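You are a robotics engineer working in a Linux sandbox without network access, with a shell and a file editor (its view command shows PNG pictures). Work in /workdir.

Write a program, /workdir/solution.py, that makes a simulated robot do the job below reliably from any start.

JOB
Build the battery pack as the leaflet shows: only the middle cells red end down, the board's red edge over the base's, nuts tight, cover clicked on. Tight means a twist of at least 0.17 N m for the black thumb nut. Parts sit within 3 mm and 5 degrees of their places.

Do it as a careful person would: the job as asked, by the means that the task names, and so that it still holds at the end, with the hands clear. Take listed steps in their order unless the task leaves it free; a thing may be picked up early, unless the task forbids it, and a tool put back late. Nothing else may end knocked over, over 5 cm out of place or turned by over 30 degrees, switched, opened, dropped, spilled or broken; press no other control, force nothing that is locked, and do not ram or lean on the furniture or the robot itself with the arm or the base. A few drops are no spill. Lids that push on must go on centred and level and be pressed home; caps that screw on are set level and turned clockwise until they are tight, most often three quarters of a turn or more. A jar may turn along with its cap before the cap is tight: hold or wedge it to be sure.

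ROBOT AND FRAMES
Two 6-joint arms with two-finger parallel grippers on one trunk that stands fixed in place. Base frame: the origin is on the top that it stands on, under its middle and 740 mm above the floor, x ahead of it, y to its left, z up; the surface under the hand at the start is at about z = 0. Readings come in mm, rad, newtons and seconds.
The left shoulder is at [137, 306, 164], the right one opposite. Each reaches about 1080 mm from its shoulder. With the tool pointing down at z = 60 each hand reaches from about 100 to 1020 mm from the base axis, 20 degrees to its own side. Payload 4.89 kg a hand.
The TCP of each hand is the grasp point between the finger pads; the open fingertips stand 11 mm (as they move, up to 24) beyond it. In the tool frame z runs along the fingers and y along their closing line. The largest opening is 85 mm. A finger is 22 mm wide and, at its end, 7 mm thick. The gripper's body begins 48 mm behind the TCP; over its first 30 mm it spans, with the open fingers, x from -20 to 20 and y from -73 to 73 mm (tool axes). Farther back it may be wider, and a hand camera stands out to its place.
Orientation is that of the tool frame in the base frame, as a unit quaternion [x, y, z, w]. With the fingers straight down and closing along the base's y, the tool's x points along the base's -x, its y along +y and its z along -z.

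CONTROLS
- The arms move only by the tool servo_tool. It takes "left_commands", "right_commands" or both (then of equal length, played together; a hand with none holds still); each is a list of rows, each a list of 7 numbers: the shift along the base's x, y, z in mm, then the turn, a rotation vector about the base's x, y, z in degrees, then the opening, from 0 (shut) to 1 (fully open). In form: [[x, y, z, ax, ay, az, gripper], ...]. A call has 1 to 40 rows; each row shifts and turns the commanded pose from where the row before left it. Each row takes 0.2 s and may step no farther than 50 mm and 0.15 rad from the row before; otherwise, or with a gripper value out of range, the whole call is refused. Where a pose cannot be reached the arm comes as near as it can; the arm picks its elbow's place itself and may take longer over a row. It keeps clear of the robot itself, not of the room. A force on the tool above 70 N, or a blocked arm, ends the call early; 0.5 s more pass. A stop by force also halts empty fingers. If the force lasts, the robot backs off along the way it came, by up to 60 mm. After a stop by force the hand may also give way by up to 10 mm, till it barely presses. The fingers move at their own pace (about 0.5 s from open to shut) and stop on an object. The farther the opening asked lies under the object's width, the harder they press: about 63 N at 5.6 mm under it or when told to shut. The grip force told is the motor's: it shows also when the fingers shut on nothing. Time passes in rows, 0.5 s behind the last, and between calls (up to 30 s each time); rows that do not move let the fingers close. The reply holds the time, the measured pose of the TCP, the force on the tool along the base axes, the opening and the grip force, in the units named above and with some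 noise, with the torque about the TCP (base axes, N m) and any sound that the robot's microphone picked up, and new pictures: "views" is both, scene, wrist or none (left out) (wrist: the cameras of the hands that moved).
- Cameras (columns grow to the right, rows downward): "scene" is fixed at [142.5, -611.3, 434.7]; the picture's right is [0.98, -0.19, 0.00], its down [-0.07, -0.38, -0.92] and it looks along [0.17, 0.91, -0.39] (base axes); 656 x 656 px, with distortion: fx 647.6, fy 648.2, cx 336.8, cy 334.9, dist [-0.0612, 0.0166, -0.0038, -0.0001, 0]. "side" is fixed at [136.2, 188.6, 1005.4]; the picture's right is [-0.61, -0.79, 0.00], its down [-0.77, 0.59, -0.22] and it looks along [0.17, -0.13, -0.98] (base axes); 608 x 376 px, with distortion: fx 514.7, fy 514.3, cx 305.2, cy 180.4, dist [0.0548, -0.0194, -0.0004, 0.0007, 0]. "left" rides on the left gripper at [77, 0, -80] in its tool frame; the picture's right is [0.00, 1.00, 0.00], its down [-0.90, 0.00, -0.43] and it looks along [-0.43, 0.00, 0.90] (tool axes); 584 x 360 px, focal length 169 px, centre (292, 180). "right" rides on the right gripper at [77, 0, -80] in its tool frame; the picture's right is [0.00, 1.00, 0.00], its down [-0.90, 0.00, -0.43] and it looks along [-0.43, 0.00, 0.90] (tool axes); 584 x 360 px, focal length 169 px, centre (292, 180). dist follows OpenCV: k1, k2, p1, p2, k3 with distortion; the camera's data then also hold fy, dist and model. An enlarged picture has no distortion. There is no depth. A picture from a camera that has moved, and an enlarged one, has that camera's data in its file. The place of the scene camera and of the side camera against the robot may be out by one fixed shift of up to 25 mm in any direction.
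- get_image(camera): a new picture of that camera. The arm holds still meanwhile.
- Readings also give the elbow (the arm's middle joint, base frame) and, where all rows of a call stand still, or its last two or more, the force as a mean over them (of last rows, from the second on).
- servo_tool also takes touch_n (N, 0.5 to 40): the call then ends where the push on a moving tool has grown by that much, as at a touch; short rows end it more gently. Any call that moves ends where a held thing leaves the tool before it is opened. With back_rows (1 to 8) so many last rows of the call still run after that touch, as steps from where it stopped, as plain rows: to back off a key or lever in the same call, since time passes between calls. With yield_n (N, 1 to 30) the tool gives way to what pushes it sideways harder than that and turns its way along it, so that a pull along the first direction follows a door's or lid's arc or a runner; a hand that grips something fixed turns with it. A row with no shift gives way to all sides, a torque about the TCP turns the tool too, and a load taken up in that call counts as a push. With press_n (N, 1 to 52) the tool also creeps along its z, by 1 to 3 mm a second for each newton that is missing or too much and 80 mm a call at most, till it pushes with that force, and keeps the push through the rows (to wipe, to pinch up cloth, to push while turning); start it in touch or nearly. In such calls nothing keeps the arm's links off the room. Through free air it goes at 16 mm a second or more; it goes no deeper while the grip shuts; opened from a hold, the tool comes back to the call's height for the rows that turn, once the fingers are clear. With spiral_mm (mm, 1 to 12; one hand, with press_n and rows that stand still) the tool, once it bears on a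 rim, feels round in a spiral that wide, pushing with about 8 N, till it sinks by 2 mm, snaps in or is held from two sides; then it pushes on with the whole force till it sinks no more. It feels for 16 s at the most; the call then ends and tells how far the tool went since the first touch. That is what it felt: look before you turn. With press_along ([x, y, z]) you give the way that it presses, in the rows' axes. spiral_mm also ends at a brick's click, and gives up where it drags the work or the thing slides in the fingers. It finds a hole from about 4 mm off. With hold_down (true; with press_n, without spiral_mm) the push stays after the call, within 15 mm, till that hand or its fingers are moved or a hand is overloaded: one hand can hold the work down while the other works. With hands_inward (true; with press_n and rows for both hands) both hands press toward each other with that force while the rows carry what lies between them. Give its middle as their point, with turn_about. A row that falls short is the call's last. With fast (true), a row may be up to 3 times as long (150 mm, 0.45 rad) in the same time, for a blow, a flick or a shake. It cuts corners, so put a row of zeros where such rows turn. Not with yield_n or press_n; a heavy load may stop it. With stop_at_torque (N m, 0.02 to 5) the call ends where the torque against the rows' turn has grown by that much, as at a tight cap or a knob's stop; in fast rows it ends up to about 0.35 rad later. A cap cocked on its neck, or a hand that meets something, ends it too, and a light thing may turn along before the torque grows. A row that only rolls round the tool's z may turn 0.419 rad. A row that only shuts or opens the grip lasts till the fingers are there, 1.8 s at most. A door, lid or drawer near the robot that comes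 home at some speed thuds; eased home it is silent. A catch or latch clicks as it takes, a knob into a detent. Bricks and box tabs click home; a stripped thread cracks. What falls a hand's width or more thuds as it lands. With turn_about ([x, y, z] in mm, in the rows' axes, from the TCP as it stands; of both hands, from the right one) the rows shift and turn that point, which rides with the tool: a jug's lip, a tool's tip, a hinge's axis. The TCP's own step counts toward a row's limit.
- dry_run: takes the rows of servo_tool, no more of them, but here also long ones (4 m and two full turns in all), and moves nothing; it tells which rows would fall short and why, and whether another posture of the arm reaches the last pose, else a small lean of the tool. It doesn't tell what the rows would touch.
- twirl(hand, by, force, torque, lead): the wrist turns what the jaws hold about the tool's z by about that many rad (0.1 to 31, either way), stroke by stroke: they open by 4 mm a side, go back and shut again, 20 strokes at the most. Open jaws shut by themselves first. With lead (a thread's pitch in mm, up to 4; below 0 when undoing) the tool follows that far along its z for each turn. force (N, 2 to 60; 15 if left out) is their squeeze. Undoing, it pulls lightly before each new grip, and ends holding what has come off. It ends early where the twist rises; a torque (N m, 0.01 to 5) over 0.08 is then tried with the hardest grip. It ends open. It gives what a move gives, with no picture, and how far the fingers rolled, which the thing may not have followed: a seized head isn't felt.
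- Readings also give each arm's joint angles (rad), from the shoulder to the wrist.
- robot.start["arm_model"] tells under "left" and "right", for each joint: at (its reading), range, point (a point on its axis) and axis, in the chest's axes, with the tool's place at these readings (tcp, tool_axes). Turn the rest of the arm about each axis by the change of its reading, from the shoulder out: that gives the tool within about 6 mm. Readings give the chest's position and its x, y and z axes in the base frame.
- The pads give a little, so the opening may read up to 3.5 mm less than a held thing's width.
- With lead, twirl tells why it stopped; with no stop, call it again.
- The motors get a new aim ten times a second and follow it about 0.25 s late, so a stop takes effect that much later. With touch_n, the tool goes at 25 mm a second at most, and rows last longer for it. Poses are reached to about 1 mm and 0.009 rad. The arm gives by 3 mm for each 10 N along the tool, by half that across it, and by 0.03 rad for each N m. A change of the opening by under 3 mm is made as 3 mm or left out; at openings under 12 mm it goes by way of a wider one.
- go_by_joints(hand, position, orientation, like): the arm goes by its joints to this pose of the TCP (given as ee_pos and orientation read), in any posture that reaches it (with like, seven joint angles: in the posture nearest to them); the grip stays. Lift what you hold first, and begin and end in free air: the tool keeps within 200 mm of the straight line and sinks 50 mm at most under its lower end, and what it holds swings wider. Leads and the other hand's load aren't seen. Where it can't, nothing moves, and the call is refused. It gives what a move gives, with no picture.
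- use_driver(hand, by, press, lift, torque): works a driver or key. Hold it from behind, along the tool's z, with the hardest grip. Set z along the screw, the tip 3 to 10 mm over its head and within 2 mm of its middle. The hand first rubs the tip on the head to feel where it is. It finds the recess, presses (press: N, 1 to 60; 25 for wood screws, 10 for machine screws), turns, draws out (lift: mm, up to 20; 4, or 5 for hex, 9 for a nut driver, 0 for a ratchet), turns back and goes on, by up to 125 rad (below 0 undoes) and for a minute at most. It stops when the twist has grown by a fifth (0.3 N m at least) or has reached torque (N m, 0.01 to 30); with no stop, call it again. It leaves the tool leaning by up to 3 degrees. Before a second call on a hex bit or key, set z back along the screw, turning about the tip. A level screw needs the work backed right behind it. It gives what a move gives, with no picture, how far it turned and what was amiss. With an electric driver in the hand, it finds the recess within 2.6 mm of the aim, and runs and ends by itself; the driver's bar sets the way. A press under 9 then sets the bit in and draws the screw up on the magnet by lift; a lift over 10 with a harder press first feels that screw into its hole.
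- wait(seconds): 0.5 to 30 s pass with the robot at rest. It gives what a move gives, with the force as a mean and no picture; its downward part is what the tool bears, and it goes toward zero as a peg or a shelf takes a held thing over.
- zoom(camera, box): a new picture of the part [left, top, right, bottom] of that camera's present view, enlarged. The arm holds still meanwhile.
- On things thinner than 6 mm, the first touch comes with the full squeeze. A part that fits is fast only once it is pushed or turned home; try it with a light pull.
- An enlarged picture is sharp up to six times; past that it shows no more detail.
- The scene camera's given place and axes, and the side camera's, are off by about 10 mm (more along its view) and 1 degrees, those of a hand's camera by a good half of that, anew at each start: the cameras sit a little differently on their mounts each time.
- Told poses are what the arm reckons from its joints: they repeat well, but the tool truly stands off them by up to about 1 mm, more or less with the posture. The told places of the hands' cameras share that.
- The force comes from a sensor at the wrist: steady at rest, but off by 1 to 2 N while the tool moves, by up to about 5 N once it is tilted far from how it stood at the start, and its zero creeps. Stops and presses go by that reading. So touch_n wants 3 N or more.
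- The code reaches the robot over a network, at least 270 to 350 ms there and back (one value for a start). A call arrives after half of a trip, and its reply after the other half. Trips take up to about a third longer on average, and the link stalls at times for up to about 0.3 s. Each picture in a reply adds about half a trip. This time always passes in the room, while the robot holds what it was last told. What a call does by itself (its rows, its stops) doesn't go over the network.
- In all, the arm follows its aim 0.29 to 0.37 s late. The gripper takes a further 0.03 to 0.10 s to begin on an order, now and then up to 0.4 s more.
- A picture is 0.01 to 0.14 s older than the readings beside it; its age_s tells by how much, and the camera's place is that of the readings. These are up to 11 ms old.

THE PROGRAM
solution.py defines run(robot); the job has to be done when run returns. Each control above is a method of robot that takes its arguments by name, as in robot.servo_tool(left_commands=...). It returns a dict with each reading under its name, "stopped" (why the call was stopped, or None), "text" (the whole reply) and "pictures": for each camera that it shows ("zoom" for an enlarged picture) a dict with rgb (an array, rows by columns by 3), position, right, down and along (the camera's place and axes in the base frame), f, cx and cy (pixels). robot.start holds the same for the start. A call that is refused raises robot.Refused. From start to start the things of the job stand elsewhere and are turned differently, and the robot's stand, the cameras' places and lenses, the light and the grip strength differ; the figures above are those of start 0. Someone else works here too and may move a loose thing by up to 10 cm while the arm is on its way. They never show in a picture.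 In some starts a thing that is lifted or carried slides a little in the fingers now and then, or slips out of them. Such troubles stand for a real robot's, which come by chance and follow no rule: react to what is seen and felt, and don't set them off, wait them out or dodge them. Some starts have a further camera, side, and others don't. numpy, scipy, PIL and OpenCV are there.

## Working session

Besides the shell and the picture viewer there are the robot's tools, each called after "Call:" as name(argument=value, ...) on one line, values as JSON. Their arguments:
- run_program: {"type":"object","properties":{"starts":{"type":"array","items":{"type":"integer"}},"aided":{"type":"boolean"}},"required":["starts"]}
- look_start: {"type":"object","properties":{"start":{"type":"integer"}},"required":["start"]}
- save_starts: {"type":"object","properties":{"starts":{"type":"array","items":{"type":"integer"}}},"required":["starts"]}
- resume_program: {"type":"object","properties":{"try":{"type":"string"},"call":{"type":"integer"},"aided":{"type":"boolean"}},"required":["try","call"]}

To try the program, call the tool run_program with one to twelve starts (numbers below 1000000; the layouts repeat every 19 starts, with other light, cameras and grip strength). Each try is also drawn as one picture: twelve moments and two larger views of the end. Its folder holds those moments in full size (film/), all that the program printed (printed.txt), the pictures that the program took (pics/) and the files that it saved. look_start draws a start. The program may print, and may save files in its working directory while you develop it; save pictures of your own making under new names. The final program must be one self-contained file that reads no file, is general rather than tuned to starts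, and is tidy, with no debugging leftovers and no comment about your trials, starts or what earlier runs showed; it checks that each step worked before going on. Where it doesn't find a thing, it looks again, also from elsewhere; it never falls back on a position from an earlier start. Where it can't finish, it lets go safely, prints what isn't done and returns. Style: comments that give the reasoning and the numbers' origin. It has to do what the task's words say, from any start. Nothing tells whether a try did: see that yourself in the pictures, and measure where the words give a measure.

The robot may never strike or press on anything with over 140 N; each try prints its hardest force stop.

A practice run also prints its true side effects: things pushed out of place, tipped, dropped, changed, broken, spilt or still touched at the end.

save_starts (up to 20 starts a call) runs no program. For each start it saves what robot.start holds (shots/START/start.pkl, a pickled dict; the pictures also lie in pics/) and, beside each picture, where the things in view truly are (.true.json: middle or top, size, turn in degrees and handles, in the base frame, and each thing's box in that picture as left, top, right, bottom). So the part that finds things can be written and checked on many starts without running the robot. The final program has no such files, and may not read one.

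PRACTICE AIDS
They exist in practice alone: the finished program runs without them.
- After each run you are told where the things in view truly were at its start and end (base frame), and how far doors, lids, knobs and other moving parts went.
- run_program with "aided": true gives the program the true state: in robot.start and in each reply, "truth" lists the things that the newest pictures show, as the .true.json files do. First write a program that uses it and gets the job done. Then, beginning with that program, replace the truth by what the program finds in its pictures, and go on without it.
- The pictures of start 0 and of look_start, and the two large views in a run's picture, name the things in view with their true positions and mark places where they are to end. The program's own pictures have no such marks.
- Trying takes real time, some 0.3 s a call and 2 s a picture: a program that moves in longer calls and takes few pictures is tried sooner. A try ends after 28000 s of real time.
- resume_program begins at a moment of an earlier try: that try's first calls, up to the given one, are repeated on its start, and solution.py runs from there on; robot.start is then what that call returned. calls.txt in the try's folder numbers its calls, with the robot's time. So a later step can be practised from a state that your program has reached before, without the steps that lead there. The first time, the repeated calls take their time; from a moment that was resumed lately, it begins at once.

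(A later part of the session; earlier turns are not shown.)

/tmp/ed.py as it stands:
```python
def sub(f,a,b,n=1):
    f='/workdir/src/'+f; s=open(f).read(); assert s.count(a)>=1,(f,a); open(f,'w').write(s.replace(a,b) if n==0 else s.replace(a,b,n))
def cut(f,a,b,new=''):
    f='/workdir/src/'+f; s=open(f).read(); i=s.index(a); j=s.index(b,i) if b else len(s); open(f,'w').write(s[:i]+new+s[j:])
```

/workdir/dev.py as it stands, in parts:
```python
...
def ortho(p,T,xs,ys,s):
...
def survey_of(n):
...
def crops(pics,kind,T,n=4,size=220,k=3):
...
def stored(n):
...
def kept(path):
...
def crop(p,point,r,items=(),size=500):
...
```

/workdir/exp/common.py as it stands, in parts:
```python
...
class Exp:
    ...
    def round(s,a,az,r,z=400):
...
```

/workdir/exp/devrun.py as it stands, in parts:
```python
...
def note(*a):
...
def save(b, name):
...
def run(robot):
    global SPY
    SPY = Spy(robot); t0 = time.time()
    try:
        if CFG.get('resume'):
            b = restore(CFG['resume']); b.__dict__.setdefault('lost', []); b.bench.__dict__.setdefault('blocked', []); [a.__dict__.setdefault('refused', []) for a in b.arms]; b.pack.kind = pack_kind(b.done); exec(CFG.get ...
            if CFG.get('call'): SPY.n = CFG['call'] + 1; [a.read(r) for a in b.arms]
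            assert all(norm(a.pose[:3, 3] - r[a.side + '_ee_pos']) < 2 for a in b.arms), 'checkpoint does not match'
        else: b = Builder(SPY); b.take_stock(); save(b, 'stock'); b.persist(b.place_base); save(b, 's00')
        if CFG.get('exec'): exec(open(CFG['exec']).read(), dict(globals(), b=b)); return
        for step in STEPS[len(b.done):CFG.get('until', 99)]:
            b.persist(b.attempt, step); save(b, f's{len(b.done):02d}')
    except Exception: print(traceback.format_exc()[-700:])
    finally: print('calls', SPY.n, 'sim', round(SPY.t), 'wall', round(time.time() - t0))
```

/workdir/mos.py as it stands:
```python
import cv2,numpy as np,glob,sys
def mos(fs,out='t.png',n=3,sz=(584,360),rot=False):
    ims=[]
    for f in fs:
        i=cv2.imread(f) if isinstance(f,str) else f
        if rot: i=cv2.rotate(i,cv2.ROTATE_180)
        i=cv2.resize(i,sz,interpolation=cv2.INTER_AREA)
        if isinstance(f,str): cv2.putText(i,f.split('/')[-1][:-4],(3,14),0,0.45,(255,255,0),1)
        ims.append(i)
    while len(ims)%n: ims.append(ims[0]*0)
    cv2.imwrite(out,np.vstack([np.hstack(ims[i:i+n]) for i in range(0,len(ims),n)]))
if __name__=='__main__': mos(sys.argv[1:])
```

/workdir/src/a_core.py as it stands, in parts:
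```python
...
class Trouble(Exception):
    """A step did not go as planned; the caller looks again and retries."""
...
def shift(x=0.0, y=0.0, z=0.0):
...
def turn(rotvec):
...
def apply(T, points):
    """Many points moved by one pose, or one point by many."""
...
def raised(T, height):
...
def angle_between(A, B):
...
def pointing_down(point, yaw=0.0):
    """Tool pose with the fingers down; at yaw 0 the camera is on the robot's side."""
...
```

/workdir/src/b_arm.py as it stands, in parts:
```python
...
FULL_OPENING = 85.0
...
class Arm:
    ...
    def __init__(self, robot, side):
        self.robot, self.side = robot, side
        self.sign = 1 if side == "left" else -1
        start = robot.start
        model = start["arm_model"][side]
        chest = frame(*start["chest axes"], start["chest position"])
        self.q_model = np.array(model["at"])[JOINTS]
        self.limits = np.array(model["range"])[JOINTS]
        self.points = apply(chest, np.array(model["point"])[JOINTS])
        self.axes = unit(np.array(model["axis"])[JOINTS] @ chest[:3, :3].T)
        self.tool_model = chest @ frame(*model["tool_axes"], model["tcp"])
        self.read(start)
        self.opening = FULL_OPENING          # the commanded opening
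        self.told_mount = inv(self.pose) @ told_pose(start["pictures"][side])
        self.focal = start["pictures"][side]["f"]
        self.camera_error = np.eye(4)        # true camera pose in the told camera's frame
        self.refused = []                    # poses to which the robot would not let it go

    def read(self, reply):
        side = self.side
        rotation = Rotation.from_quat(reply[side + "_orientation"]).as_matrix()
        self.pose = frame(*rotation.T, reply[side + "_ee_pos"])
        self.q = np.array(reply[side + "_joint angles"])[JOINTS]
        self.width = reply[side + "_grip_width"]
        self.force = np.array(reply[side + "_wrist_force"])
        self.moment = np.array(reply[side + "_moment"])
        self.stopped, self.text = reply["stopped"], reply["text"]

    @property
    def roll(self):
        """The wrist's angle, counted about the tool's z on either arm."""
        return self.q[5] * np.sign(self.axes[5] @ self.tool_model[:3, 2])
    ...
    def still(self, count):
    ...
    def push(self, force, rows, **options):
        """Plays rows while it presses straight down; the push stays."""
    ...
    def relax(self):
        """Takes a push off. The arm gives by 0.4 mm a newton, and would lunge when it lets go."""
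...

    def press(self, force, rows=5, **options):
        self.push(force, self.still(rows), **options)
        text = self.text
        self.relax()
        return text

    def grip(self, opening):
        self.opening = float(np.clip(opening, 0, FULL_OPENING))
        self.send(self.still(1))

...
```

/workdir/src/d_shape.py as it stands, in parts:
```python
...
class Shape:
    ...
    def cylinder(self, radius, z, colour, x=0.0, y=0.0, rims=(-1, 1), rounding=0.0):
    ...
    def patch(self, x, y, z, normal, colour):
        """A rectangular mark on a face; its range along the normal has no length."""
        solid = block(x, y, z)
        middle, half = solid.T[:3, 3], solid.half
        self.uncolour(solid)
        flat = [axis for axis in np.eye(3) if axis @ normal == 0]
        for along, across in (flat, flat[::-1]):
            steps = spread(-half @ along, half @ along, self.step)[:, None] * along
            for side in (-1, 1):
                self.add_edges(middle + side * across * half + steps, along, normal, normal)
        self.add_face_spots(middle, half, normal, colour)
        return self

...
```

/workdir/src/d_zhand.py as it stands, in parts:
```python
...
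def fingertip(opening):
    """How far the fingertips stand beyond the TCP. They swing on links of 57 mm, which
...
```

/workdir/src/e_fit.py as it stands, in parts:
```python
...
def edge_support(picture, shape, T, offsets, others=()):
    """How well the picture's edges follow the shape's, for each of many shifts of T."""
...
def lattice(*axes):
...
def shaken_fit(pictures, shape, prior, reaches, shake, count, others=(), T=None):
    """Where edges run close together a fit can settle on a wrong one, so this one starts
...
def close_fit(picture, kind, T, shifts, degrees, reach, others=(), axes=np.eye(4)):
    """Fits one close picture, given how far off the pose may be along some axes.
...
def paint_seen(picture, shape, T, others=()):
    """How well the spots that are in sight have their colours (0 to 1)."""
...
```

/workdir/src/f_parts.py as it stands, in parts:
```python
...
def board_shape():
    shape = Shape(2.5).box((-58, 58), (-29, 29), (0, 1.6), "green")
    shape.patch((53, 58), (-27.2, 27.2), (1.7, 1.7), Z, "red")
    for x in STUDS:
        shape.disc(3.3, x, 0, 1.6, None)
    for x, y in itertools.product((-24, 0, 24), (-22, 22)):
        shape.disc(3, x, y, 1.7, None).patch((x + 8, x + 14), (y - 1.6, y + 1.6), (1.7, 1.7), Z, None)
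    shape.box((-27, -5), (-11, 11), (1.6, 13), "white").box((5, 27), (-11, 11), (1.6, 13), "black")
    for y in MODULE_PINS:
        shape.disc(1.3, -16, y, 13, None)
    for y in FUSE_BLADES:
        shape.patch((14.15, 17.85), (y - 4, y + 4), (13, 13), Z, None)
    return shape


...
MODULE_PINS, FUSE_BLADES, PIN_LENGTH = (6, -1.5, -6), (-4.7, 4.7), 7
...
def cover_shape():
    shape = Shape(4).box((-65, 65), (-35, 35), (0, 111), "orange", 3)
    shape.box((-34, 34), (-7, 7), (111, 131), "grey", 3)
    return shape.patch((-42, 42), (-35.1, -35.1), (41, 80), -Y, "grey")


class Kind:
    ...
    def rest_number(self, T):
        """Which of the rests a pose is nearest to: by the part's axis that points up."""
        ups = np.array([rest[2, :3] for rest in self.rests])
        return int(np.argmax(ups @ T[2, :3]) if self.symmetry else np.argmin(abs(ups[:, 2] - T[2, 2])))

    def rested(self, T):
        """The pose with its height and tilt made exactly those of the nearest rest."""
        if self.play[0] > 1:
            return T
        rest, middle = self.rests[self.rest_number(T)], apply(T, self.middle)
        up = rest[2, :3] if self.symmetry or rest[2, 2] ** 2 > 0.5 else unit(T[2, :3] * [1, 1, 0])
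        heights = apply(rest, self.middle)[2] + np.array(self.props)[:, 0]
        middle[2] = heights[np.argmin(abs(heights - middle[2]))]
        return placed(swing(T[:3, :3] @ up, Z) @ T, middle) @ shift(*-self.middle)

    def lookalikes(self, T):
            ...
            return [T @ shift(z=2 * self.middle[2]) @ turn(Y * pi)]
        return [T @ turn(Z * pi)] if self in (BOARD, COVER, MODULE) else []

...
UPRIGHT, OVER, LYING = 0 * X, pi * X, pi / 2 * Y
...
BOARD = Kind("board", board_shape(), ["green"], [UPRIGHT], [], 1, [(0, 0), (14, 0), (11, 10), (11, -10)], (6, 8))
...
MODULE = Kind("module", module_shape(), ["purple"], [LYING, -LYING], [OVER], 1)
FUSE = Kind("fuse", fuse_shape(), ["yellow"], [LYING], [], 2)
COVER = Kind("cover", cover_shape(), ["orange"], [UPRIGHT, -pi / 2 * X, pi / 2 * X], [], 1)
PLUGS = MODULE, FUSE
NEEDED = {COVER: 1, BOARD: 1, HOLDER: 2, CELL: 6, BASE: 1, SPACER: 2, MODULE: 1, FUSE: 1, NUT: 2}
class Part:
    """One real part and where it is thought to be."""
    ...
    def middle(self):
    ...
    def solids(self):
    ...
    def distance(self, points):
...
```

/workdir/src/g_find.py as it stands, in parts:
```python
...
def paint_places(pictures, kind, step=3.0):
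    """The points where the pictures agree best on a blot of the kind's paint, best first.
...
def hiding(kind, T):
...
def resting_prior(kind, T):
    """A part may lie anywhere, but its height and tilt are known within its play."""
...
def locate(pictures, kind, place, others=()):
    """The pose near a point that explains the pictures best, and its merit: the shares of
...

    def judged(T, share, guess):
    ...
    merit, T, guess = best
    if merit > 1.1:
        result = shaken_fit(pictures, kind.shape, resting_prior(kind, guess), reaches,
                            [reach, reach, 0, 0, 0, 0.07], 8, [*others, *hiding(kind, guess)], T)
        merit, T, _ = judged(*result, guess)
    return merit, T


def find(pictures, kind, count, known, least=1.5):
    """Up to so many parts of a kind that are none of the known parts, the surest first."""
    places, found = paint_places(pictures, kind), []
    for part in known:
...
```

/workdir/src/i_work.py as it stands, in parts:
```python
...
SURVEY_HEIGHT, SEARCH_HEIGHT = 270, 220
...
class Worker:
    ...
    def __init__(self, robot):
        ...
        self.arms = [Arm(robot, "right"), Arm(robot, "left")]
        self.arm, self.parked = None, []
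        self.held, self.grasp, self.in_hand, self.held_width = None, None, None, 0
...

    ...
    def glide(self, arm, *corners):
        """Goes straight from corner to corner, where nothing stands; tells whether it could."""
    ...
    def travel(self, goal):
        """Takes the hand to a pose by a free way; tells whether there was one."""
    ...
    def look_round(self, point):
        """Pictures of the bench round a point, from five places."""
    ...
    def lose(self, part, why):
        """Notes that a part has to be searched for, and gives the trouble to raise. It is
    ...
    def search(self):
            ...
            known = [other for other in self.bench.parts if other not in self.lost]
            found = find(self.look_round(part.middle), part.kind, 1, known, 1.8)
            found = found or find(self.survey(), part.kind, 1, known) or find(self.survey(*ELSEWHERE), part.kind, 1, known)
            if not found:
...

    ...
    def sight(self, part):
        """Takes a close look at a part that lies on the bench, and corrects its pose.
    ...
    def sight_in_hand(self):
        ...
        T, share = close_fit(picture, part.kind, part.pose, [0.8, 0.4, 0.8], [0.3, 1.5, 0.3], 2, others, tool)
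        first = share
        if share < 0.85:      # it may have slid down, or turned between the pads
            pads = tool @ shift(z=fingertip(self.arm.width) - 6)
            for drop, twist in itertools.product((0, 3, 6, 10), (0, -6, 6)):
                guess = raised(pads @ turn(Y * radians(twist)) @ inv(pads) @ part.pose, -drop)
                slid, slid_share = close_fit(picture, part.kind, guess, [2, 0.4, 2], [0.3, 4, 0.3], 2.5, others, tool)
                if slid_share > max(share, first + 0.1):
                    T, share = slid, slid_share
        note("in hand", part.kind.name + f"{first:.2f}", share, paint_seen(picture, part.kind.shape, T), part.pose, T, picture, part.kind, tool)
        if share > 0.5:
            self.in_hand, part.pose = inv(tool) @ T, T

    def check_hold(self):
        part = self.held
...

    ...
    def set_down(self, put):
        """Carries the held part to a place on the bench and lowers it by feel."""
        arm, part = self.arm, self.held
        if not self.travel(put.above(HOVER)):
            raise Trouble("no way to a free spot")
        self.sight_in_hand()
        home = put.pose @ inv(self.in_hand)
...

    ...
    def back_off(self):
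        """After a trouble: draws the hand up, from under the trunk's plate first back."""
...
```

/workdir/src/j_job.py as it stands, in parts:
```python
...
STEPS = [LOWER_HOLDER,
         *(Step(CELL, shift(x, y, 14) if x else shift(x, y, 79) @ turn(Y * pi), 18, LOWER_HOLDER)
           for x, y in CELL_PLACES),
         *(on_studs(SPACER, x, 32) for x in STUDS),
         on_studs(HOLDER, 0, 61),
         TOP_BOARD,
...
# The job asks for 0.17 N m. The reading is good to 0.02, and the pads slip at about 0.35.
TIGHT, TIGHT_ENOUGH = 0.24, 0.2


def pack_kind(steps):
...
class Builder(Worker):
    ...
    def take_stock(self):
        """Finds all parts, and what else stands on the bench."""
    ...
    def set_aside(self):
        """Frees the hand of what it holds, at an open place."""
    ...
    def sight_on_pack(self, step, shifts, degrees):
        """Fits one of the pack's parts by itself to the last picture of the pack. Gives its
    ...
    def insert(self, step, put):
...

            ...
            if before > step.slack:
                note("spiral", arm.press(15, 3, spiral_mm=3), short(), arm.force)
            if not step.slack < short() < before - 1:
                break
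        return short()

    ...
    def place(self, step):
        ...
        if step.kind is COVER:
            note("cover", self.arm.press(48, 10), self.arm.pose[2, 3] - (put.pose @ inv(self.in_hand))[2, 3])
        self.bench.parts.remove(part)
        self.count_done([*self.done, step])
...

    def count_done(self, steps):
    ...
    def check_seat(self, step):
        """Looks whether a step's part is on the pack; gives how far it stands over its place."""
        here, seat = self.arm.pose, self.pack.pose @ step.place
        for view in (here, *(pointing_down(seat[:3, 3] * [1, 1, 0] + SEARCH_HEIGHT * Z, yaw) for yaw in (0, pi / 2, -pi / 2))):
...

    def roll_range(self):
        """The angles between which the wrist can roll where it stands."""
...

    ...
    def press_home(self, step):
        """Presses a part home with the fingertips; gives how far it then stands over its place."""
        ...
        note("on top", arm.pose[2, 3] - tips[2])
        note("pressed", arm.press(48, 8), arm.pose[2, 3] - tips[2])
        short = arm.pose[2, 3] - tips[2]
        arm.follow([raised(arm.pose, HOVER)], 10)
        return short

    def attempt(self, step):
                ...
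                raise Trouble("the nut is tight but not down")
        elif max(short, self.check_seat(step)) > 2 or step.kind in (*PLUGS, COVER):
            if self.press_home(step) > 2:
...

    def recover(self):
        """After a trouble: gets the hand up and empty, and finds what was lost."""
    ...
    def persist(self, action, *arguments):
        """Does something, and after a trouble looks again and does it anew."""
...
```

View /tmp/v.png

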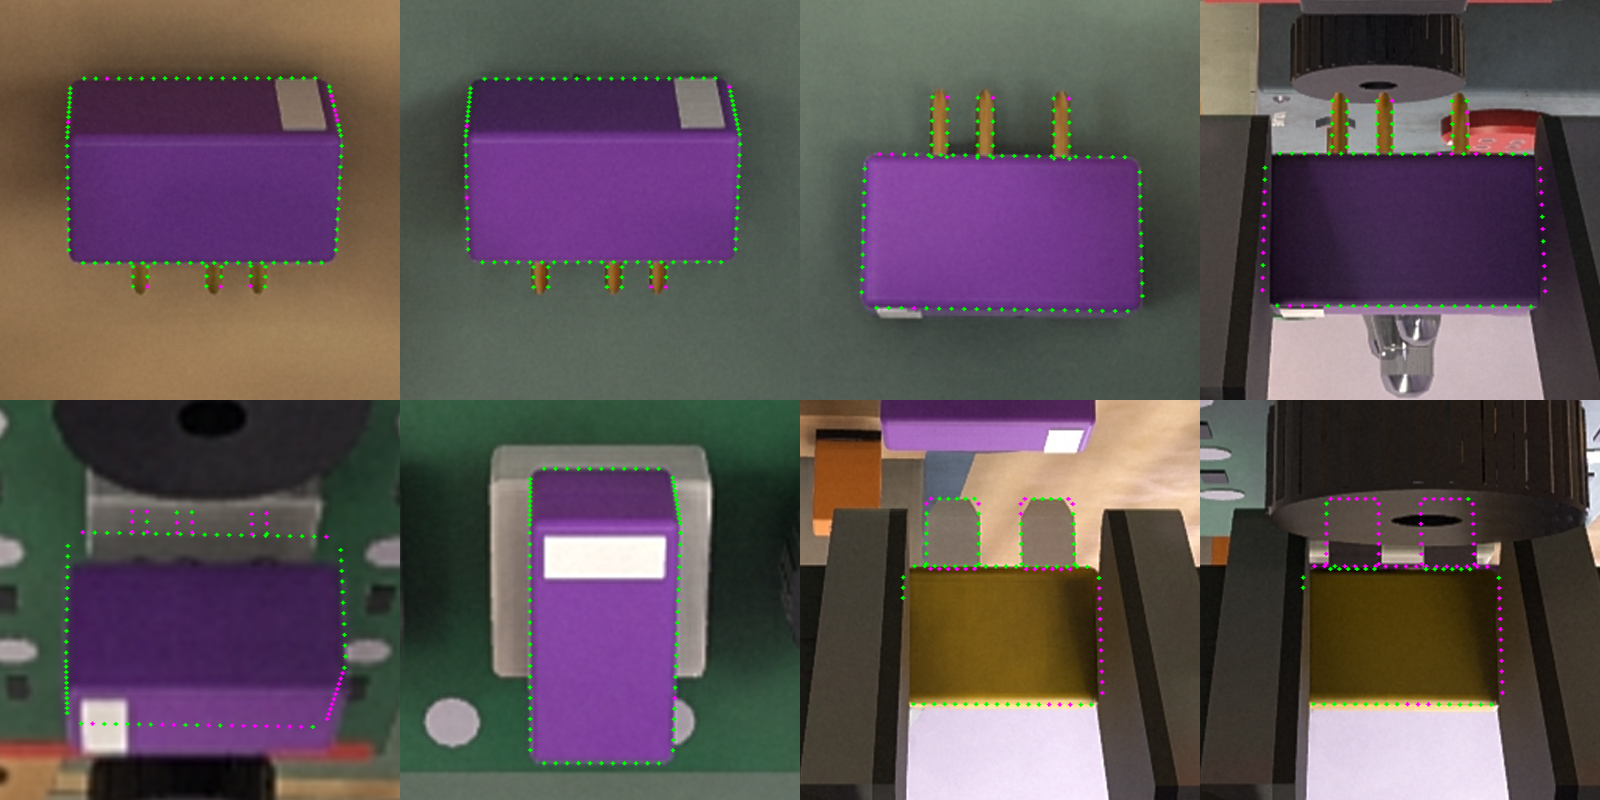

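```bash
cd /workdir && grep -E "press_n': (48|28)" runs/035_start0/log.txt | cut -c1-330; grep -A1 -E "press_n': (48)" runs/035_start0/log.txt | grep -v press_n | cut -c1-250; grep -h -o "heard[^|]*" runs/0*/log.txt | sort | uniq -c
```

```text
729 1305s w128 servo_tool {'right_commands': '8 rows sum [0. 0. 0. 0. 0. 0.] g17.0', 'press_n': 28, 'press_along': [0, 0, -1]} => right_ee_pos: [248.9, 155.7, 115.8] | right_wrist_force: [-1.5, -8.2, 27.9] | right_moment: [-0.25, -0.1, 0.13] | right_grip_width: 25.9
740 1329s w173 servo_tool {'right_commands': '8 rows sum [0. 0. 0. 0. 0. 0.] g0.0', 'press_n': 48, 'press_along': [0, 0, -1]} => right_ee_pos: [250.3, 135.9, 129.8] | right_wrist_force: [-5.3, -8.5, 48.0] | right_moment: [-0.19, 0.2, -0.03] | right_grip_width: 0.0 | heard: snap
771 1386s w291 servo_tool {'right_commands': '8 rows sum [0. 0. 0. 0. 0. 0.] g10.0', 'press_n': 28, 'press_along': [0, 0, -1]} => right_ee_pos: [254.7, 79.1, 116.0] | right_wrist_force: [1.6, -1.3, 25.4] | right_moment: [0.34, 0.34, 0.34] | right_grip_width: 18.8
782 1410s w336 servo_tool {'right_commands': '8 rows sum [0. 0. 0. 0. 0. 0.] g0.0', 'press_n': 48, 'press_along': [0, 0, -1]} => right_ee_pos: [252.3, 105.8, 128.6] | right_wrist_force: [-7.5, -3.5, 47.5] | right_moment: [-0.25, 0.29, -0.04] | right_grip_width: 0.0 | heard: snap
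818 1491s w436 servo_tool {'left_commands': '10 rows sum [0. 0. 0. 0. 0. 0.] g5.0', 'press_n': 48, 'press_along': [0, 0, -1]} => left_ee_pos: [251.4, 119.6, 144.2] | left_wrist_force: [-10.6, 8.7, 46.2] | left_moment: [0.05, 0.06, -0.01] | left_grip_width: 13.9 | heard: snap
830 1516s w477 servo_tool {'left_commands': '8 rows sum [0. 0. 0. 0. 0. 0.] g0.0', 'press_n': 48, 'press_along': [0, 0, -1]} => left_ee_pos: [251.6, 119.4, 161.9] | left_wrist_force: [-10.1, 9.0, 48.6] | left_moment: [0.07, 0.21, 0.0] | left_grip_width: 0.0
741 1332s w185 servo_tool {'right_commands': '7 rows sum [ 0.   0.  18.9  0.   0.  -0. ] g0.0'} => right_ee_pos: [250.3, 135.9, 130.1] | right_wrist_force: [-0.1, -0.8, 4.8] | right_moment: [-0.04, 0.12, 0.0] | right_grip_width: 0.0
--
783 1412s w347 servo_tool {'right_commands': '7 rows sum [ 0.   0.  18.7 -0.  -0.   0. ] g0.0'} => right_ee_pos: [252.8, 104.7, 129.3] | right_wrist_force: [-2.2, 0.7, 5.6] | right_moment: [-0.02, 0.13, -0.01] | right_grip_width: 0.0
--
819 1493s w446 servo_tool {'left_commands': '7 rows sum [ 0.    0.   18.18  0.   -0.    0.  ] g5.0'} => left_ee_pos: [251.2, 119.6, 144.2] | left_wrist_force: [-0.9, 0.9, -0.5] | left_moment: [-0.16, -0.22, -0.02] | left_grip_width: 13.9
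--
831 1518s w484 servo_tool {'left_commands': '7 rows sum [ 0.    0.   19.14 -0.    0.    0.  ] g0.0'} => left_ee_pos: [251.4, 119.4, 163.0] | left_wrist_force: [0.0, 0.9, -0.3] | left_moment: [-0.15, -0.04, -0.01] | left_grip_width: 0.0
      3 heard: snap
```

```bash
cd /workdir && cat > /tmp/a.py <<'EOF'
exec(open('/tmp/ed.py').read())
sub('f_parts.py','''    for y in MODULE_PINS:
        shape.cylinder(0.75, (-PIN_LENGTH, 0), None, 0, y, rims=())
    return shape
''','''    # Only a white mark and the middle pin tell its ends apart, so that pin counts threefold.
    for y in MODULE_PINS + 2 * MODULE_PINS[1:2]:
        shape.cylinder(0.8, (-PIN_LENGTH, 0), None, 0, y, rims=())
    return shape.patch((-6.1, 6.1), (-12, -8), (14.1, 14.1), Z, "grey")
''')
sub('f_parts.py','''    return shape.patch((-42, 42), (-35.1, -35.1), (41, 80), -Y, "grey")
''','''    for side in (-1, 1):
        shape.patch((-42, 42), (side * 35.1, side * 35.1), (41, 80), side * Y, "grey")
    return shape
''')
sub('f_parts.py','[UPRIGHT, -pi / 2 * X, pi / 2 * X], [], 1)','[UPRIGHT, pi / 2 * X], [], 2)')
sub('f_parts.py','if self.symmetry else np.argmin','if self.symmetry == 1 else np.argmin')
sub('f_parts.py','''        heights = apply(rest, self.middle)[2]''','''        up = up if up @ T[2, :3] > 0 else -up      # a symmetric part may lie on either side
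        heights = apply(rest, self.middle)[2]''')
sub('f_parts.py','(BOARD, COVER, MODULE)','(BOARD, MODULE)')
cut('i_work.py','        first = share\n','    def check_hold','''        first = share
        if share < 0.85:      # it may have slid down, or turned between the pads
            pads, paint = tool @ shift(z=fingertip(self.arm.width) - 6), paint_seen(picture, part.kind.shape, T, others)
            for drop, twist in itertools.product((0, 3, 6, 10), (0, -6, 6)):
                guess = raised(pads @ turn(Y * radians(twist)) @ inv(pads) @ part.pose, -drop)
                slid, slid_share = close_fit(picture, part.kind, guess, [2, 0.4, 2], [0.3, 4, 0.3], 2.5, others, tool)
                if slid_share > max(share, first + 0.1) and paint_seen(picture, part.kind.shape, slid, others) > paint - 0.05:
                    T, share = slid, slid_share
        note("in hand", part.kind.name + f"{first:.2f}", share, paint_seen(picture, part.kind.shape, T), part.pose, T, picture, part.kind, tool)
        if share > 0.5:
            self.in_hand, part.pose = inv(tool) @ T, T

''')
sub('b_arm.py','''        self.read(start)
''','''        self.clicked = False                 # whether a catch was heard since this was reset
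        self.read(start)
''')
sub('b_arm.py','''        self.stopped, self.text = reply["stopped"], reply["text"]
''','''        self.stopped, self.text = reply["stopped"], reply["text"]
        heard = self.text.partition("heard:")[2].partition("\\n")[0]
        self.clicked |= "snap" in heard or "click" in heard
''')
cut('b_arm.py','    def press(self','    def grip','''    def press(self, force, rows, **options):
        """Presses straight down for a while; gives the height that it got down to."""
        self.push(force, self.still(rows), **options)
        note("press", force, self.text)
        height = self.pose[2, 3]
        self.relax()
        return height

''')
sub('j_job.py','''                note("spiral", arm.press(15, 3, spiral_mm=3), short(), arm.force)
''','''                arm.press(15, 3, spiral_mm=3)
                note("spiral", short(), arm.force)
''')
sub('j_job.py','''        arm, part = self.arm, self.held
        for _ in range(2):
''','''        arm, part = self.arm, self.held
        arm.clicked = False
        for _ in range(2):
''')
sub('j_job.py','''            note("cover", self.arm.press(48, 10), self.arm.pose[2, 3] - (put.pose @ inv(self.in_hand))[2, 3])
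''','''            arm.press(FIRM_PUSH, 10)
''')
sub('j_job.py','''        note("pressed", arm.press(48, 8), arm.pose[2, 3] - tips[2])
        short = arm.pose[2, 3] - tips[2]
''','''        short = arm.press(FIRM_PUSH, 8) - tips[2]
        note("pressed", short)
''')
sub('j_job.py','''TIGHT, TIGHT_ENOUGH = 0.24, 0.2
''','''TIGHT, TIGHT_ENOUGH = 0.24, 0.2
FIRM_PUSH = 50      # push fits take up to 45 N, and the sensor may be off by a few
''')
cut('j_job.py','        elif max(short, self.check_seat(step))','    def recover','''        elif step.kind in (*PLUGS, COVER):      # these snap home
            self.check_seat(step)
            short = self.press_home(step)
            self.check_seat(step)
            if not self.arm.clicked and (step.kind is COVER or short > 0):
                raise Trouble(f"the {step.kind.name} does not snap home")
        elif max(short, self.check_seat(step)) > 2:
            if self.press_home(step) > 2:
                raise Trouble(f"the {step.kind.name} does not go home")
            self.check_seat(step)

''')
cut('j_job.py','        here, seat = self.arm.pose','    def roll_range','''        here, spot, seen = self.arm.pose, (self.pack.pose @ step.place)[:3, 3] * [1, 1, 0], False
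        for view in (here, *(pointing_down(spot + SEARCH_HEIGHT * Z, yaw) for yaw in (0, pi / 2, -pi / 2))):
            if (view is here or self.travel(view)) and self.sight(self.pack):
                T, share, paint = self.sight_on_pack(step, [0.5, 0.5, 4], [1, 1, 1.5])
                if share > 0.45 and paint > 0.3:
                    return T[2, 3] - (self.pack.pose @ step.place)[2, 3]
                seen = True
        whole = self.done
        self.count_done(whole[:-1])
        if not seen and not self.sight(self.pack):      # with the part or without, it isn't here
            self.count_done(whole)
            raise self.lose(self.pack, "is not where it was")
        self.bench.parts.append(Part(step.kind, step.kind.rested(self.pack.pose @ step.place)))
        raise self.lose(self.bench.parts[-1], "is not on the pack")

''')
sub('i_work.py','self.arm, self.parked = None, []','self.arm, self.parked = self.arms[1], []')
sub('i_work.py','''            found = find(self.look_round(part.middle), part.kind, 1, known, 1.8)
''','''            # With only a part of the bench in view, a poor match may be some other thing.
            found = find(self.look_round(part.middle), part.kind, 1, known, 1.8 if part.kind in NEEDED else 1.5)
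''')
open('/workdir/src/k_run.py','w').write('''    def withdraw(self):
        """Ends with the hand empty, open and well above the bench."""
        try:
            self.back_off()
            if self.held:
                self.set_aside()
            self.glide(self.arm, raised(self.arm.pose, max(0, SURVEY_HEIGHT - self.arm.pose[2, 3])))
            self.arm.grip(FULL_OPENING)
        except (Trouble, GiveUp, self.robot.Refused) as reason:
            print(f"The hand could not be cleared: {reason}.")


def run(robot):
    builder, to_do = Builder(robot), list(STEPS)
    try:
        builder.persist(builder.take_stock)
        builder.persist(builder.place_base)
        while to_do:
            builder.persist(builder.attempt, to_do[0])
            to_do.pop(0)
        print("The pack is built.")
    except (GiveUp, robot.Refused) as reason:
        print(f"Stopped: {reason}. Not done: {', '.join(step.kind.name for step in to_do)}.")
    finally:
        builder.withdraw()
''')
s=open('/workdir/src/j_job.py').read().rstrip()+'\n\n'; open('/workdir/src/j_job.py','w').write(s)
s=open('/workdir/exp/devrun.py').read()
s=s.replace("[a.__dict__.setdefault('refused', []) for a in b.arms];","[a.__dict__.setdefault('clicked', False) for a in b.arms];")
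s=s.replace("b.take_stock(); save(b, 'stock')","b.persist(b.take_stock); note('stock', [(p.kind.name, p.middle.round().tolist()) for p in b.bench.parts]); save(b, 'stock')")
s=s.replace("""    except Exception: print(""","""        if len(b.done) == len(STEPS): b.withdraw(); print('BUILT')
    except Exception: print(""")
open('/workdir/exp/devrun.py','w').write(s)
EOF
python /tmp/a.py && echo '{"keep":1}' > cfg.json && python build.py exp/devrun.py && python -c "import solution" && export OMP_NUM_THREADS=1 && cat > /tmp/a.py <<'EOF'
exec(open('dev.py').read())
for f in ['n0683_sight_module','n0686_sight_module','n0701_sight_module','n0707_sight_module','n0711_sight_module','n0723_inhand_module']:
    p=kept(f'runs/035_start0/{f}.pkl'); r=[]
    for T in (p.after,p.after@turn(Z*pi)):
        T,sh=close_fit(p,MODULE,T,[15,15,.7],[.3,.3,15],1.5); r.append((round(sh,2),round(float(paint_seen(p,MODULE.shape,T)),2)))
    print(f,r)
import time
for n in range(19,38):
    arms,pics,truth=survey_of(n); t0=time.time()
    cl,known=stored(n)
    out=[]
    for K,nm in ((COVER,'cover'),(MODULE,'module')):
        f=find(pics,K,1,[p for p in known if p.kind is not K]); old=[p for p in known if p.kind is K][0]
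        t=[x for x in truth if nm in x['name']]
        out.append((nm,norm(f[0].middle-old.middle).round(1),round(np.degrees(angle_between(f[0].pose,old.pose))),f[0].pose[2,:3].round().tolist()) if f else None)
    print(n,out,round(time.time()-t0))
EOF
python - < /tmp/a.py
```

```text
n0683_sight_module [(np.float64(0.88), 0.97), (np.float64(0.73), 0.8)]
n0686_sight_module [(np.float64(0.87), 0.99), (np.float64(0.79), 0.8)]
n0701_sight_module [(np.float64(0.83), 1.0), (np.float64(0.76), 0.8)]
n0707_sight_module [(np.float64(0.96), 1.0), (np.float64(0.88), 1.0)]
n0711_sight_module [(np.float64(0.95), 1.0), (np.float64(0.85), 1.0)]
n0723_inhand_module [(np.float64(0.93), 1.0), (np.float64(0.78), 1.0)]
19 [('cover', np.float64(1.8), 0, [0.0, 0.0, 1.0]), ('module', np.float64(0.3), 0, [-1.0, 0.0, -0.0])] 4
20 [('cover', np.float64(4.3), 2, [0.0, 0.0, 1.0]), ('module', np.float64(7.1), 179, [-1.0, -0.0, -0.0])] 3
21 [('cover', np.float64(1.7), 0, [-0.0, 0.0, 1.0]), ('module', np.float64(0.2), 1, [-1.0, -0.0, -0.0])] 3
22 [('cover', np.float64(1.8), 1, [0.0, 0.0, 1.0]), ('module', np.float64(0.2), 1, [-1.0, 0.0, 0.0])] 3
23 [('cover', np.float64(17.6), 0, [0.0, 0.0, 1.0]), ('module', np.float64(0.3), 1, [-1.0, -0.0, 0.0])] 3
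24 [('cover', np.float64(1.0), 180, [-0.0, 0.0, 1.0]), ('module', np.float64(0.2), 179, [-1.0, 0.0, 0.0])] 2
25 [('cover', np.float64(2.7), 1, [-0.0, 0.0, 1.0]), ('module', np.float64(0.7), 0, [-1.0, 0.0, 0.0])] 3
26 [('cover', np.float64(0.1), 180, [-0.0, 1.0, 0.0]), ('module', np.float64(0.5), 1, [-1.0, -0.0, 0.0])] 4
27 [('cover', np.float64(1.4), 180, [0.0, 0.0, 1.0]), ('module', np.float64(0.1), 1, [-1.0, -0.0, 0.0])] 3
28 [('cover', np.float64(1.7), 1, [-0.0, -0.0, 1.0]), ('module', np.float64(0.6), 180, [-1.0, 0.0, 0.0])] 3
29 [('cover', np.float64(1.4), 0, [0.0, -0.0, 1.0]), ('module', np.float64(0.6), 1, [-1.0, -0.0, 0.0])] 3
30 [('cover', np.float64(0.4), 180, [0.0, 1.0, 0.0]), ('module', np.float64(0.3), 1, [-1.0, 0.0, 0.0])] 3
31 [('cover', np.float64(1.7), 0, [0.0, -0.0, 1.0]), ('module', np.float64(0.3), 1, [-1.0, 0.0, 0.0])] 3
32 [('cover', np.float64(1.9), 180, [-0.0, 0.0, 1.0]), ('module', np.float64(0.4), 1, [-1.0, 0.0, 0.0])] 4
33 [('cover', np.float64(2.1), 2, [0.0, -0.0, 1.0]), ('module', np.float64(0.4), 1, [-1.0, 0.0, -0.0])] 3
34 [('cover', np.float64(1.3), 180, [-0.0, 0.0, 1.0]), ('module', np.float64(0.3), 2, [-1.0, 0.0, -0.0])] 3
35 [('cover', np.float64(0.7), 1, [-0.0, -0.0, 1.0]), ('module', np.float64(0.6), 1, [-1.0, -0.0, 0.0])] 3
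36 [('cover', np.float64(0.7), 0, [-0.0, 0.0, 1.0]), ('module', np.float64(0.3), 0, [-1.0, -0.0, -0.0])] 4
37 [('cover', np.float64(1.4), 180, [-0.0, -0.0, 1.0]), ('module', np.float64(0.2), 1, [-1.0, -0.0, 0.0])] 4
```

```bash
cd /workdir && export OMP_NUM_THREADS=1 && cat > /tmp/a.py <<'EOF'
exec(open('dev.py').read())
rows=[]
for n,K in ((23,COVER),(20,COVER),(20,MODULE)):
    arms,pics,truth=survey_of(n); cl,known=stored(n)
    f=find(pics,K,1,[p for p in known if p.kind is not K])[0]; old=[p for p in known if p.kind is K][0]
    print(n,f.middle,old.middle)
    rows.append(np.hstack(crops(pics,K,f.pose,3,260)+crops(pics,K,old.pose,3,260)))
ims=[]
for f in ['n0683_sight_module','n0686_sight_module','n0701_sight_module','n0707_sight_module','n0743_onpack_module','n0734_onpack_module']:
    p=kept(f'runs/035_start0/{f}.pkl'); T,sh=close_fit(p,MODULE,p.after,[15,15,.7],[.3,.3,15],1.5)
    ims.append(crop(p,apply(T,MODULE.middle),17,[(MODULE.shape,T)],260))
cv2.imwrite('/tmp/v.png',np.vstack(rows+[np.hstack(ims)]))
EOF
python - < /tmp/a.py
```

```text
23 [454.48 238.76  65.5 ] [461.49 254.84  63.61]
20 [477.73 252.76  65.5 ] [478.23 248.9   63.63]
20 [457.11 131.34   7.  ] [454.51 137.92   7.15]
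```

View /tmp/v.png

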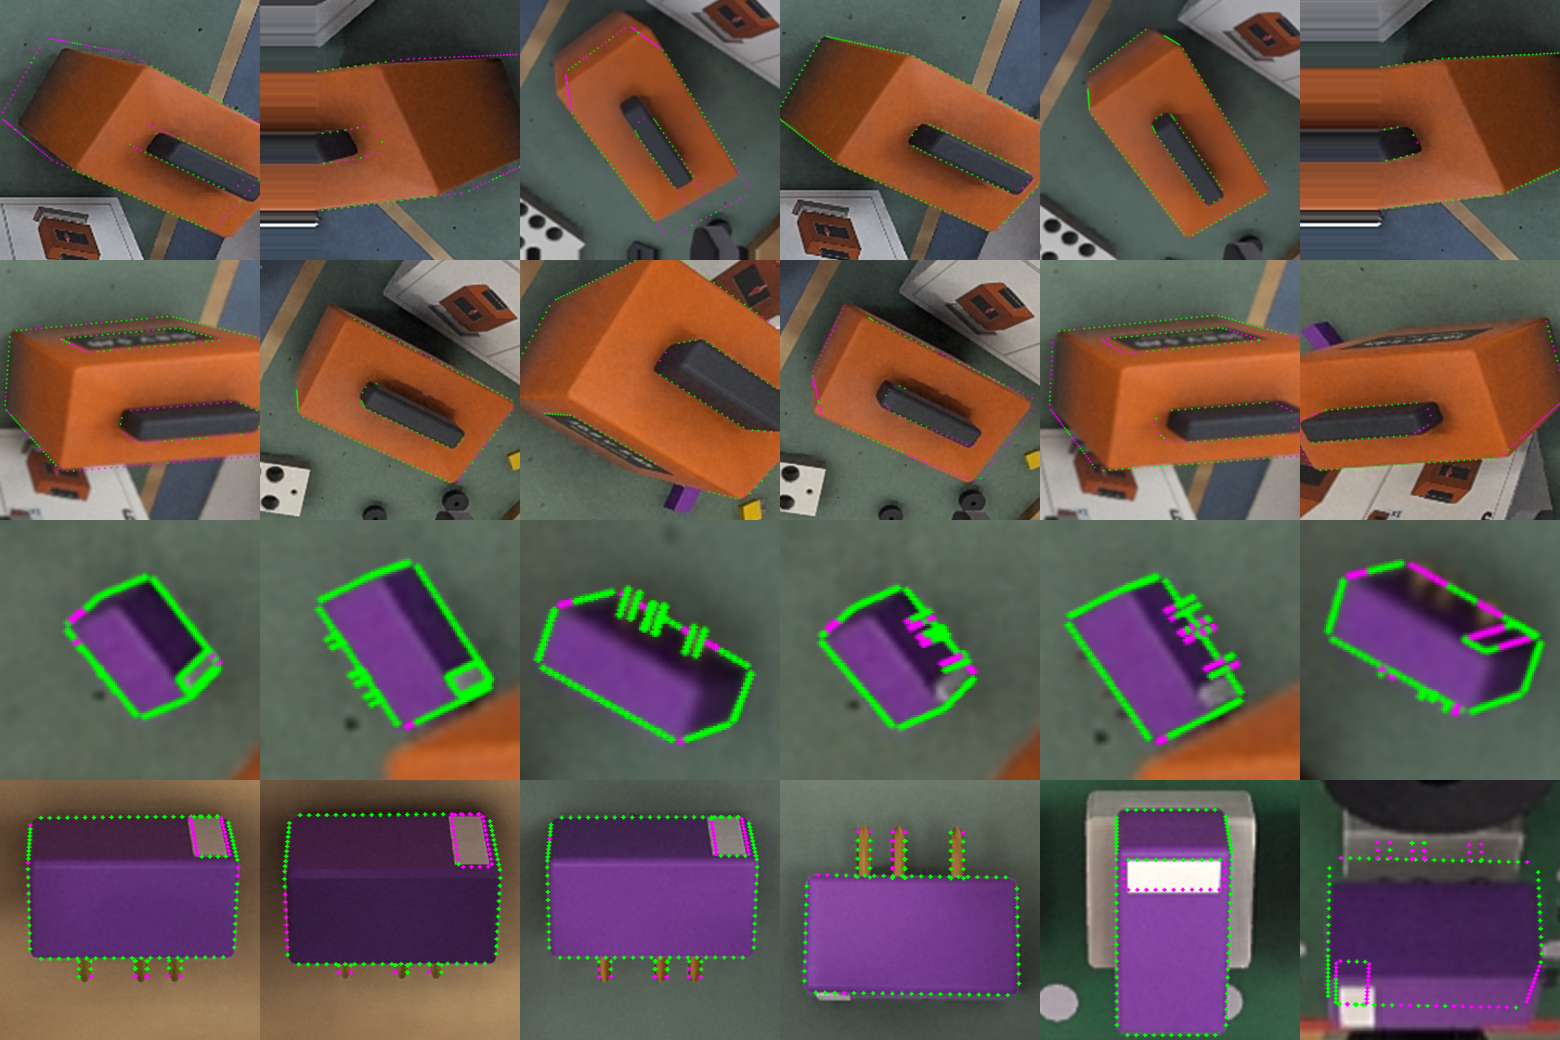

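```bash
cd /workdir && export OMP_NUM_THREADS=1 && cat > /tmp/a.py <<'EOF'
exec(open('dev.py').read())
P=[kept(f'runs/035_start0/{f}.pkl') for f in ['n0683_sight_module','n0686_sight_module','n0701_sight_module','n0743_onpack_module']]
for p in P:
    T=p.after
    im=ortho(p,T@shift(z=14),(-9,9),(-15,-5),0.05).astype(float)
    g=im[...,1]-im[...,0]*0.5
    m=g>(np.percentile(g[60:140,100:260],90)+np.median(g[:20,100:260]))/2
    xs=np.nonzero(m[80:120].mean(0)>.5)[0]; ys=np.nonzero(m[:165,140:220].mean(1)>.5)[0]
    print(p.name,-9+xs[[0,-1]]*.05,-5-ys[[0,-1]]*.05)
EOF
python - < /tmp/a.py
```

```text
n0683_sight_module [-5.6   8.95] [ -7.45 -13.2 ]
n0686_sight_module [-5.45  8.95] [ -7.5 -13.2]
n0701_sight_module [-5.5   8.95] [ -7.4 -13.2]
n0743_onpack_module [-9.    8.95] [ -7.25 -11.55]
```

```bash
cd /workdir && export OMP_NUM_THREADS=1 && cat > /tmp/a.py <<'EOF'
exec(open('/tmp/ed.py').read())
sub('f_parts.py','shape.patch((-6.1, 6.1), (-12, -8), (14.1, 14.1), Z, "grey")','shape.patch((-5.9, 5.9), (-11.5, -7.5), (14.15, 14.15), Z, "grey")')
cut('g_find.py','    if merit > 1.1:\n','    return merit, T\n','''    if merit > 1.1:
        # A long part can settle with only its long edges in place, so it is also slid about.
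        others, steps = [*others, *hiding(kind, guess)], np.linspace(-0.3, 0.3, 41) * kind.radius
        offsets = lattice(steps, steps, [0])
        slide = offsets[sum(edge_support(picture, kind.shape, T, offsets, others) for picture in pictures).argmax()]
        starts = [T, shift(*slide) @ T] if norm(slide) > reach else [T]
        results = [shaken_fit(pictures, kind.shape, resting_prior(kind, guess), reaches,
                              [reach, reach, 0, 0, 0, 0.07], 8, others, start) for start in starts]
        merit, T, _ = max((judged(*result, guess) for result in results), key=lambda result: result[0])
''')
exec(open('dev.py').read())
for f in ['n0683_sight_module','n0686_sight_module','n0701_sight_module','n0707_sight_module','n0743_onpack_module']:
    p=kept(f'runs/035_start0/{f}.pkl'); r=[]
    for T in (p.after,p.after@turn(Z*pi)):
        T,sh=close_fit(p,MODULE,T,[15,15,.7],[.3,.3,15],1.5); r.append((round(float(sh),2),round(float(paint_seen(p,MODULE.shape,T)),2)))
    print(f,r)
import time
for n in range(19,38):
    arms,pics,truth=survey_of(n); t0=time.time()
    cl,known=stored(n); parts=[]
    for kind,count in NEEDED.items(): parts+=find(pics,kind,count,parts)
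    out=[]
    for p in known:
        d=min([norm(p.middle-q.middle) for q in parts if q.kind is p.kind]+[999])
        if d>2.5: out.append((p.kind.name,round(d,1)))
    print(n,len(parts),out,round(time.time()-t0),flush=True)
EOF
python - < /tmp/a.py
```

```text
n0683_sight_module [(0.97, 0.97), (0.74, 0.8)]
n0686_sight_module [(0.97, 0.99), (0.79, 0.8)]
n0701_sight_module [(0.97, 1.0), (0.8, 0.8)]
n0707_sight_module [(0.96, 1.0), (0.88, 1.0)]
n0743_onpack_module [(0.92, 1.0), (0.75, 0.73)]
19 17 [] 30
20 17 [('cover', np.float64(4.3)), ('module', np.float64(7.1))] 27
21 17 [] 27
22 17 [] 27
23 17 [] 25
24 17 [] 26
25 17 [('cover', np.float64(2.7))] 28
26 17 [] 31
27 17 [] 26
28 17 [] 26
29 15 [('cell', np.float64(44.8)), ('cell', np.float64(61.9))] 29
30 17 [] 27
31 17 [] 29
32 17 [] 28
33 17 [] 22
34 17 [] 24
35 17 [('nut', np.float64(68.8))] 27
36 17 [('spacer', np.float64(2.8))] 25
37 17 [] 28
```

```bash
cd /workdir && export OMP_NUM_THREADS=1 && cat > /tmp/a.py <<'EOF'
exec(open('dev.py').read())
rows=[]
for n,K in ((29,CELL),(35,NUT)):
    arms,pics,truth=survey_of(n); cl,known=stored(n)
    parts=[]
    for kind,count in NEEDED.items():
        if kind is K: break
        parts+=find(pics,kind,count,parts)
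    print([ (t['name'],t['centre']) for t in truth if K.name+'' in t['name'] and 'holder' not in t['name']])
    places=paint_places(pics,K)
    for part in parts: places=places[part.distance(places)>2]
    for place in places[:2*NEEDED[K]+5]:
        near=[p.solids[0] for p in parts if norm(p.middle-place)<200]
        m,T=locate(pics,K,place,near)
        print(n,place,round(m,2),None if T is None else (apply(T,K.middle),T[2,2].round(1)))
        if m>1.5 and K is NUT: rows.append(np.hstack(crops(pics,K,T,5,200)))
cv2.imwrite('/tmp/v.png',np.vstack(rows))
EOF
python - < /tmp/a.py
```

```text
[('teal cell', [181.0, -94.0, 38.0]), ('teal cell', [175.0, -52.0, 38.0]), ('teal cell', [285.0, -141.0, 32.0]), ('teal cell', [256.0, -45.0, 32.0]), ('teal cell', [232.0, -129.0, 38.0]), ('teal cell', [227.0, -87.0, 38.0])]
29 [ 285. -141.   15.] 2.22 (array([ 285.02, -141.05,   32.79]), np.float64(1.0))
29 [258. -45.  15.] 2.14 (array([255.42, -45.06,  31.86]), np.float64(1.0))
29 [216.  18.  15.] 1.03 (array([203.  ,  42.43,   9.21]), np.float64(-0.0))
29 [249.  18.  15.] 1.07 (array([241.51,  44.71,  15.78]), np.float64(0.0))
29 [ 285. -270.   39.] 1.09 (array([ 264.34, -256.11,   32.09]), np.float64(1.0))
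29 [ 273. -285.   39.] 0 None
29 [ 234. -132.   39.] 1.59 (array([ 232.96, -129.28,   37.97]), np.float64(-1.0))
29 [228. -90.  39.] 1.82 (array([226.09, -88.05,  38.47]), np.float64(1.0))
29 [504. 126.  38.] 0 None
29 [504. 213.  38.] 0 None
29 [513. 228.  39.] 0 None
29 [174. -51.  39.] 1.49 (array([175.37, -52.54,  38.33]), np.float64(-1.0))
29 [507. 108.  15.] 0 None
29 [501.  84.  15.] 0 None
29 [180. -99.  39.] 1.42 (array([181.86, -94.25,  37.89]), np.float64(1.0))
29 [ 504. -108.   38.] 0 None
29 [ 429. -225.   15.] 0 None
[('black thumb nut', [422.0, 128.0, 8.0]), ('black thumb nut', [490.0, 128.0, 8.0])]
35 [423. 123.   8.] 2.41 (array([421.81, 128.12,   8.03]), np.float64(1.0))
35 [255. 507.   8.] 1.76 (array([260.63, 504.83,   8.27]), np.float64(1.0))
35 [279. 399.   8.] 1.59 (array([277.45, 397.34,   8.81]), np.float64(1.0))
35 [381. -99.   8.] 1.52 (array([ 379.62, -110.1 ,    8.27]), np.float64(1.0))
35 [399. 456.   8.] 1.8 (array([401.3 , 453.12,   8.56]), np.float64(1.0))
35 [393. 423.   8.] 1.78 (array([395.14, 424.64,   7.78]), np.float64(1.0))
35 [  84. -357.    8.] 1.58 (array([  78.69, -356.64,    9.38]), np.float64(1.0))
35 [ 546. -372.    8.] 1.41 (array([ 549.1 , -377.85,    8.78]), np.float64(1.0))
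35 [ 540. -423.    8.] 1.5 (array([ 538.74, -428.6 ,    7.64]), np.float64(1.0))
```

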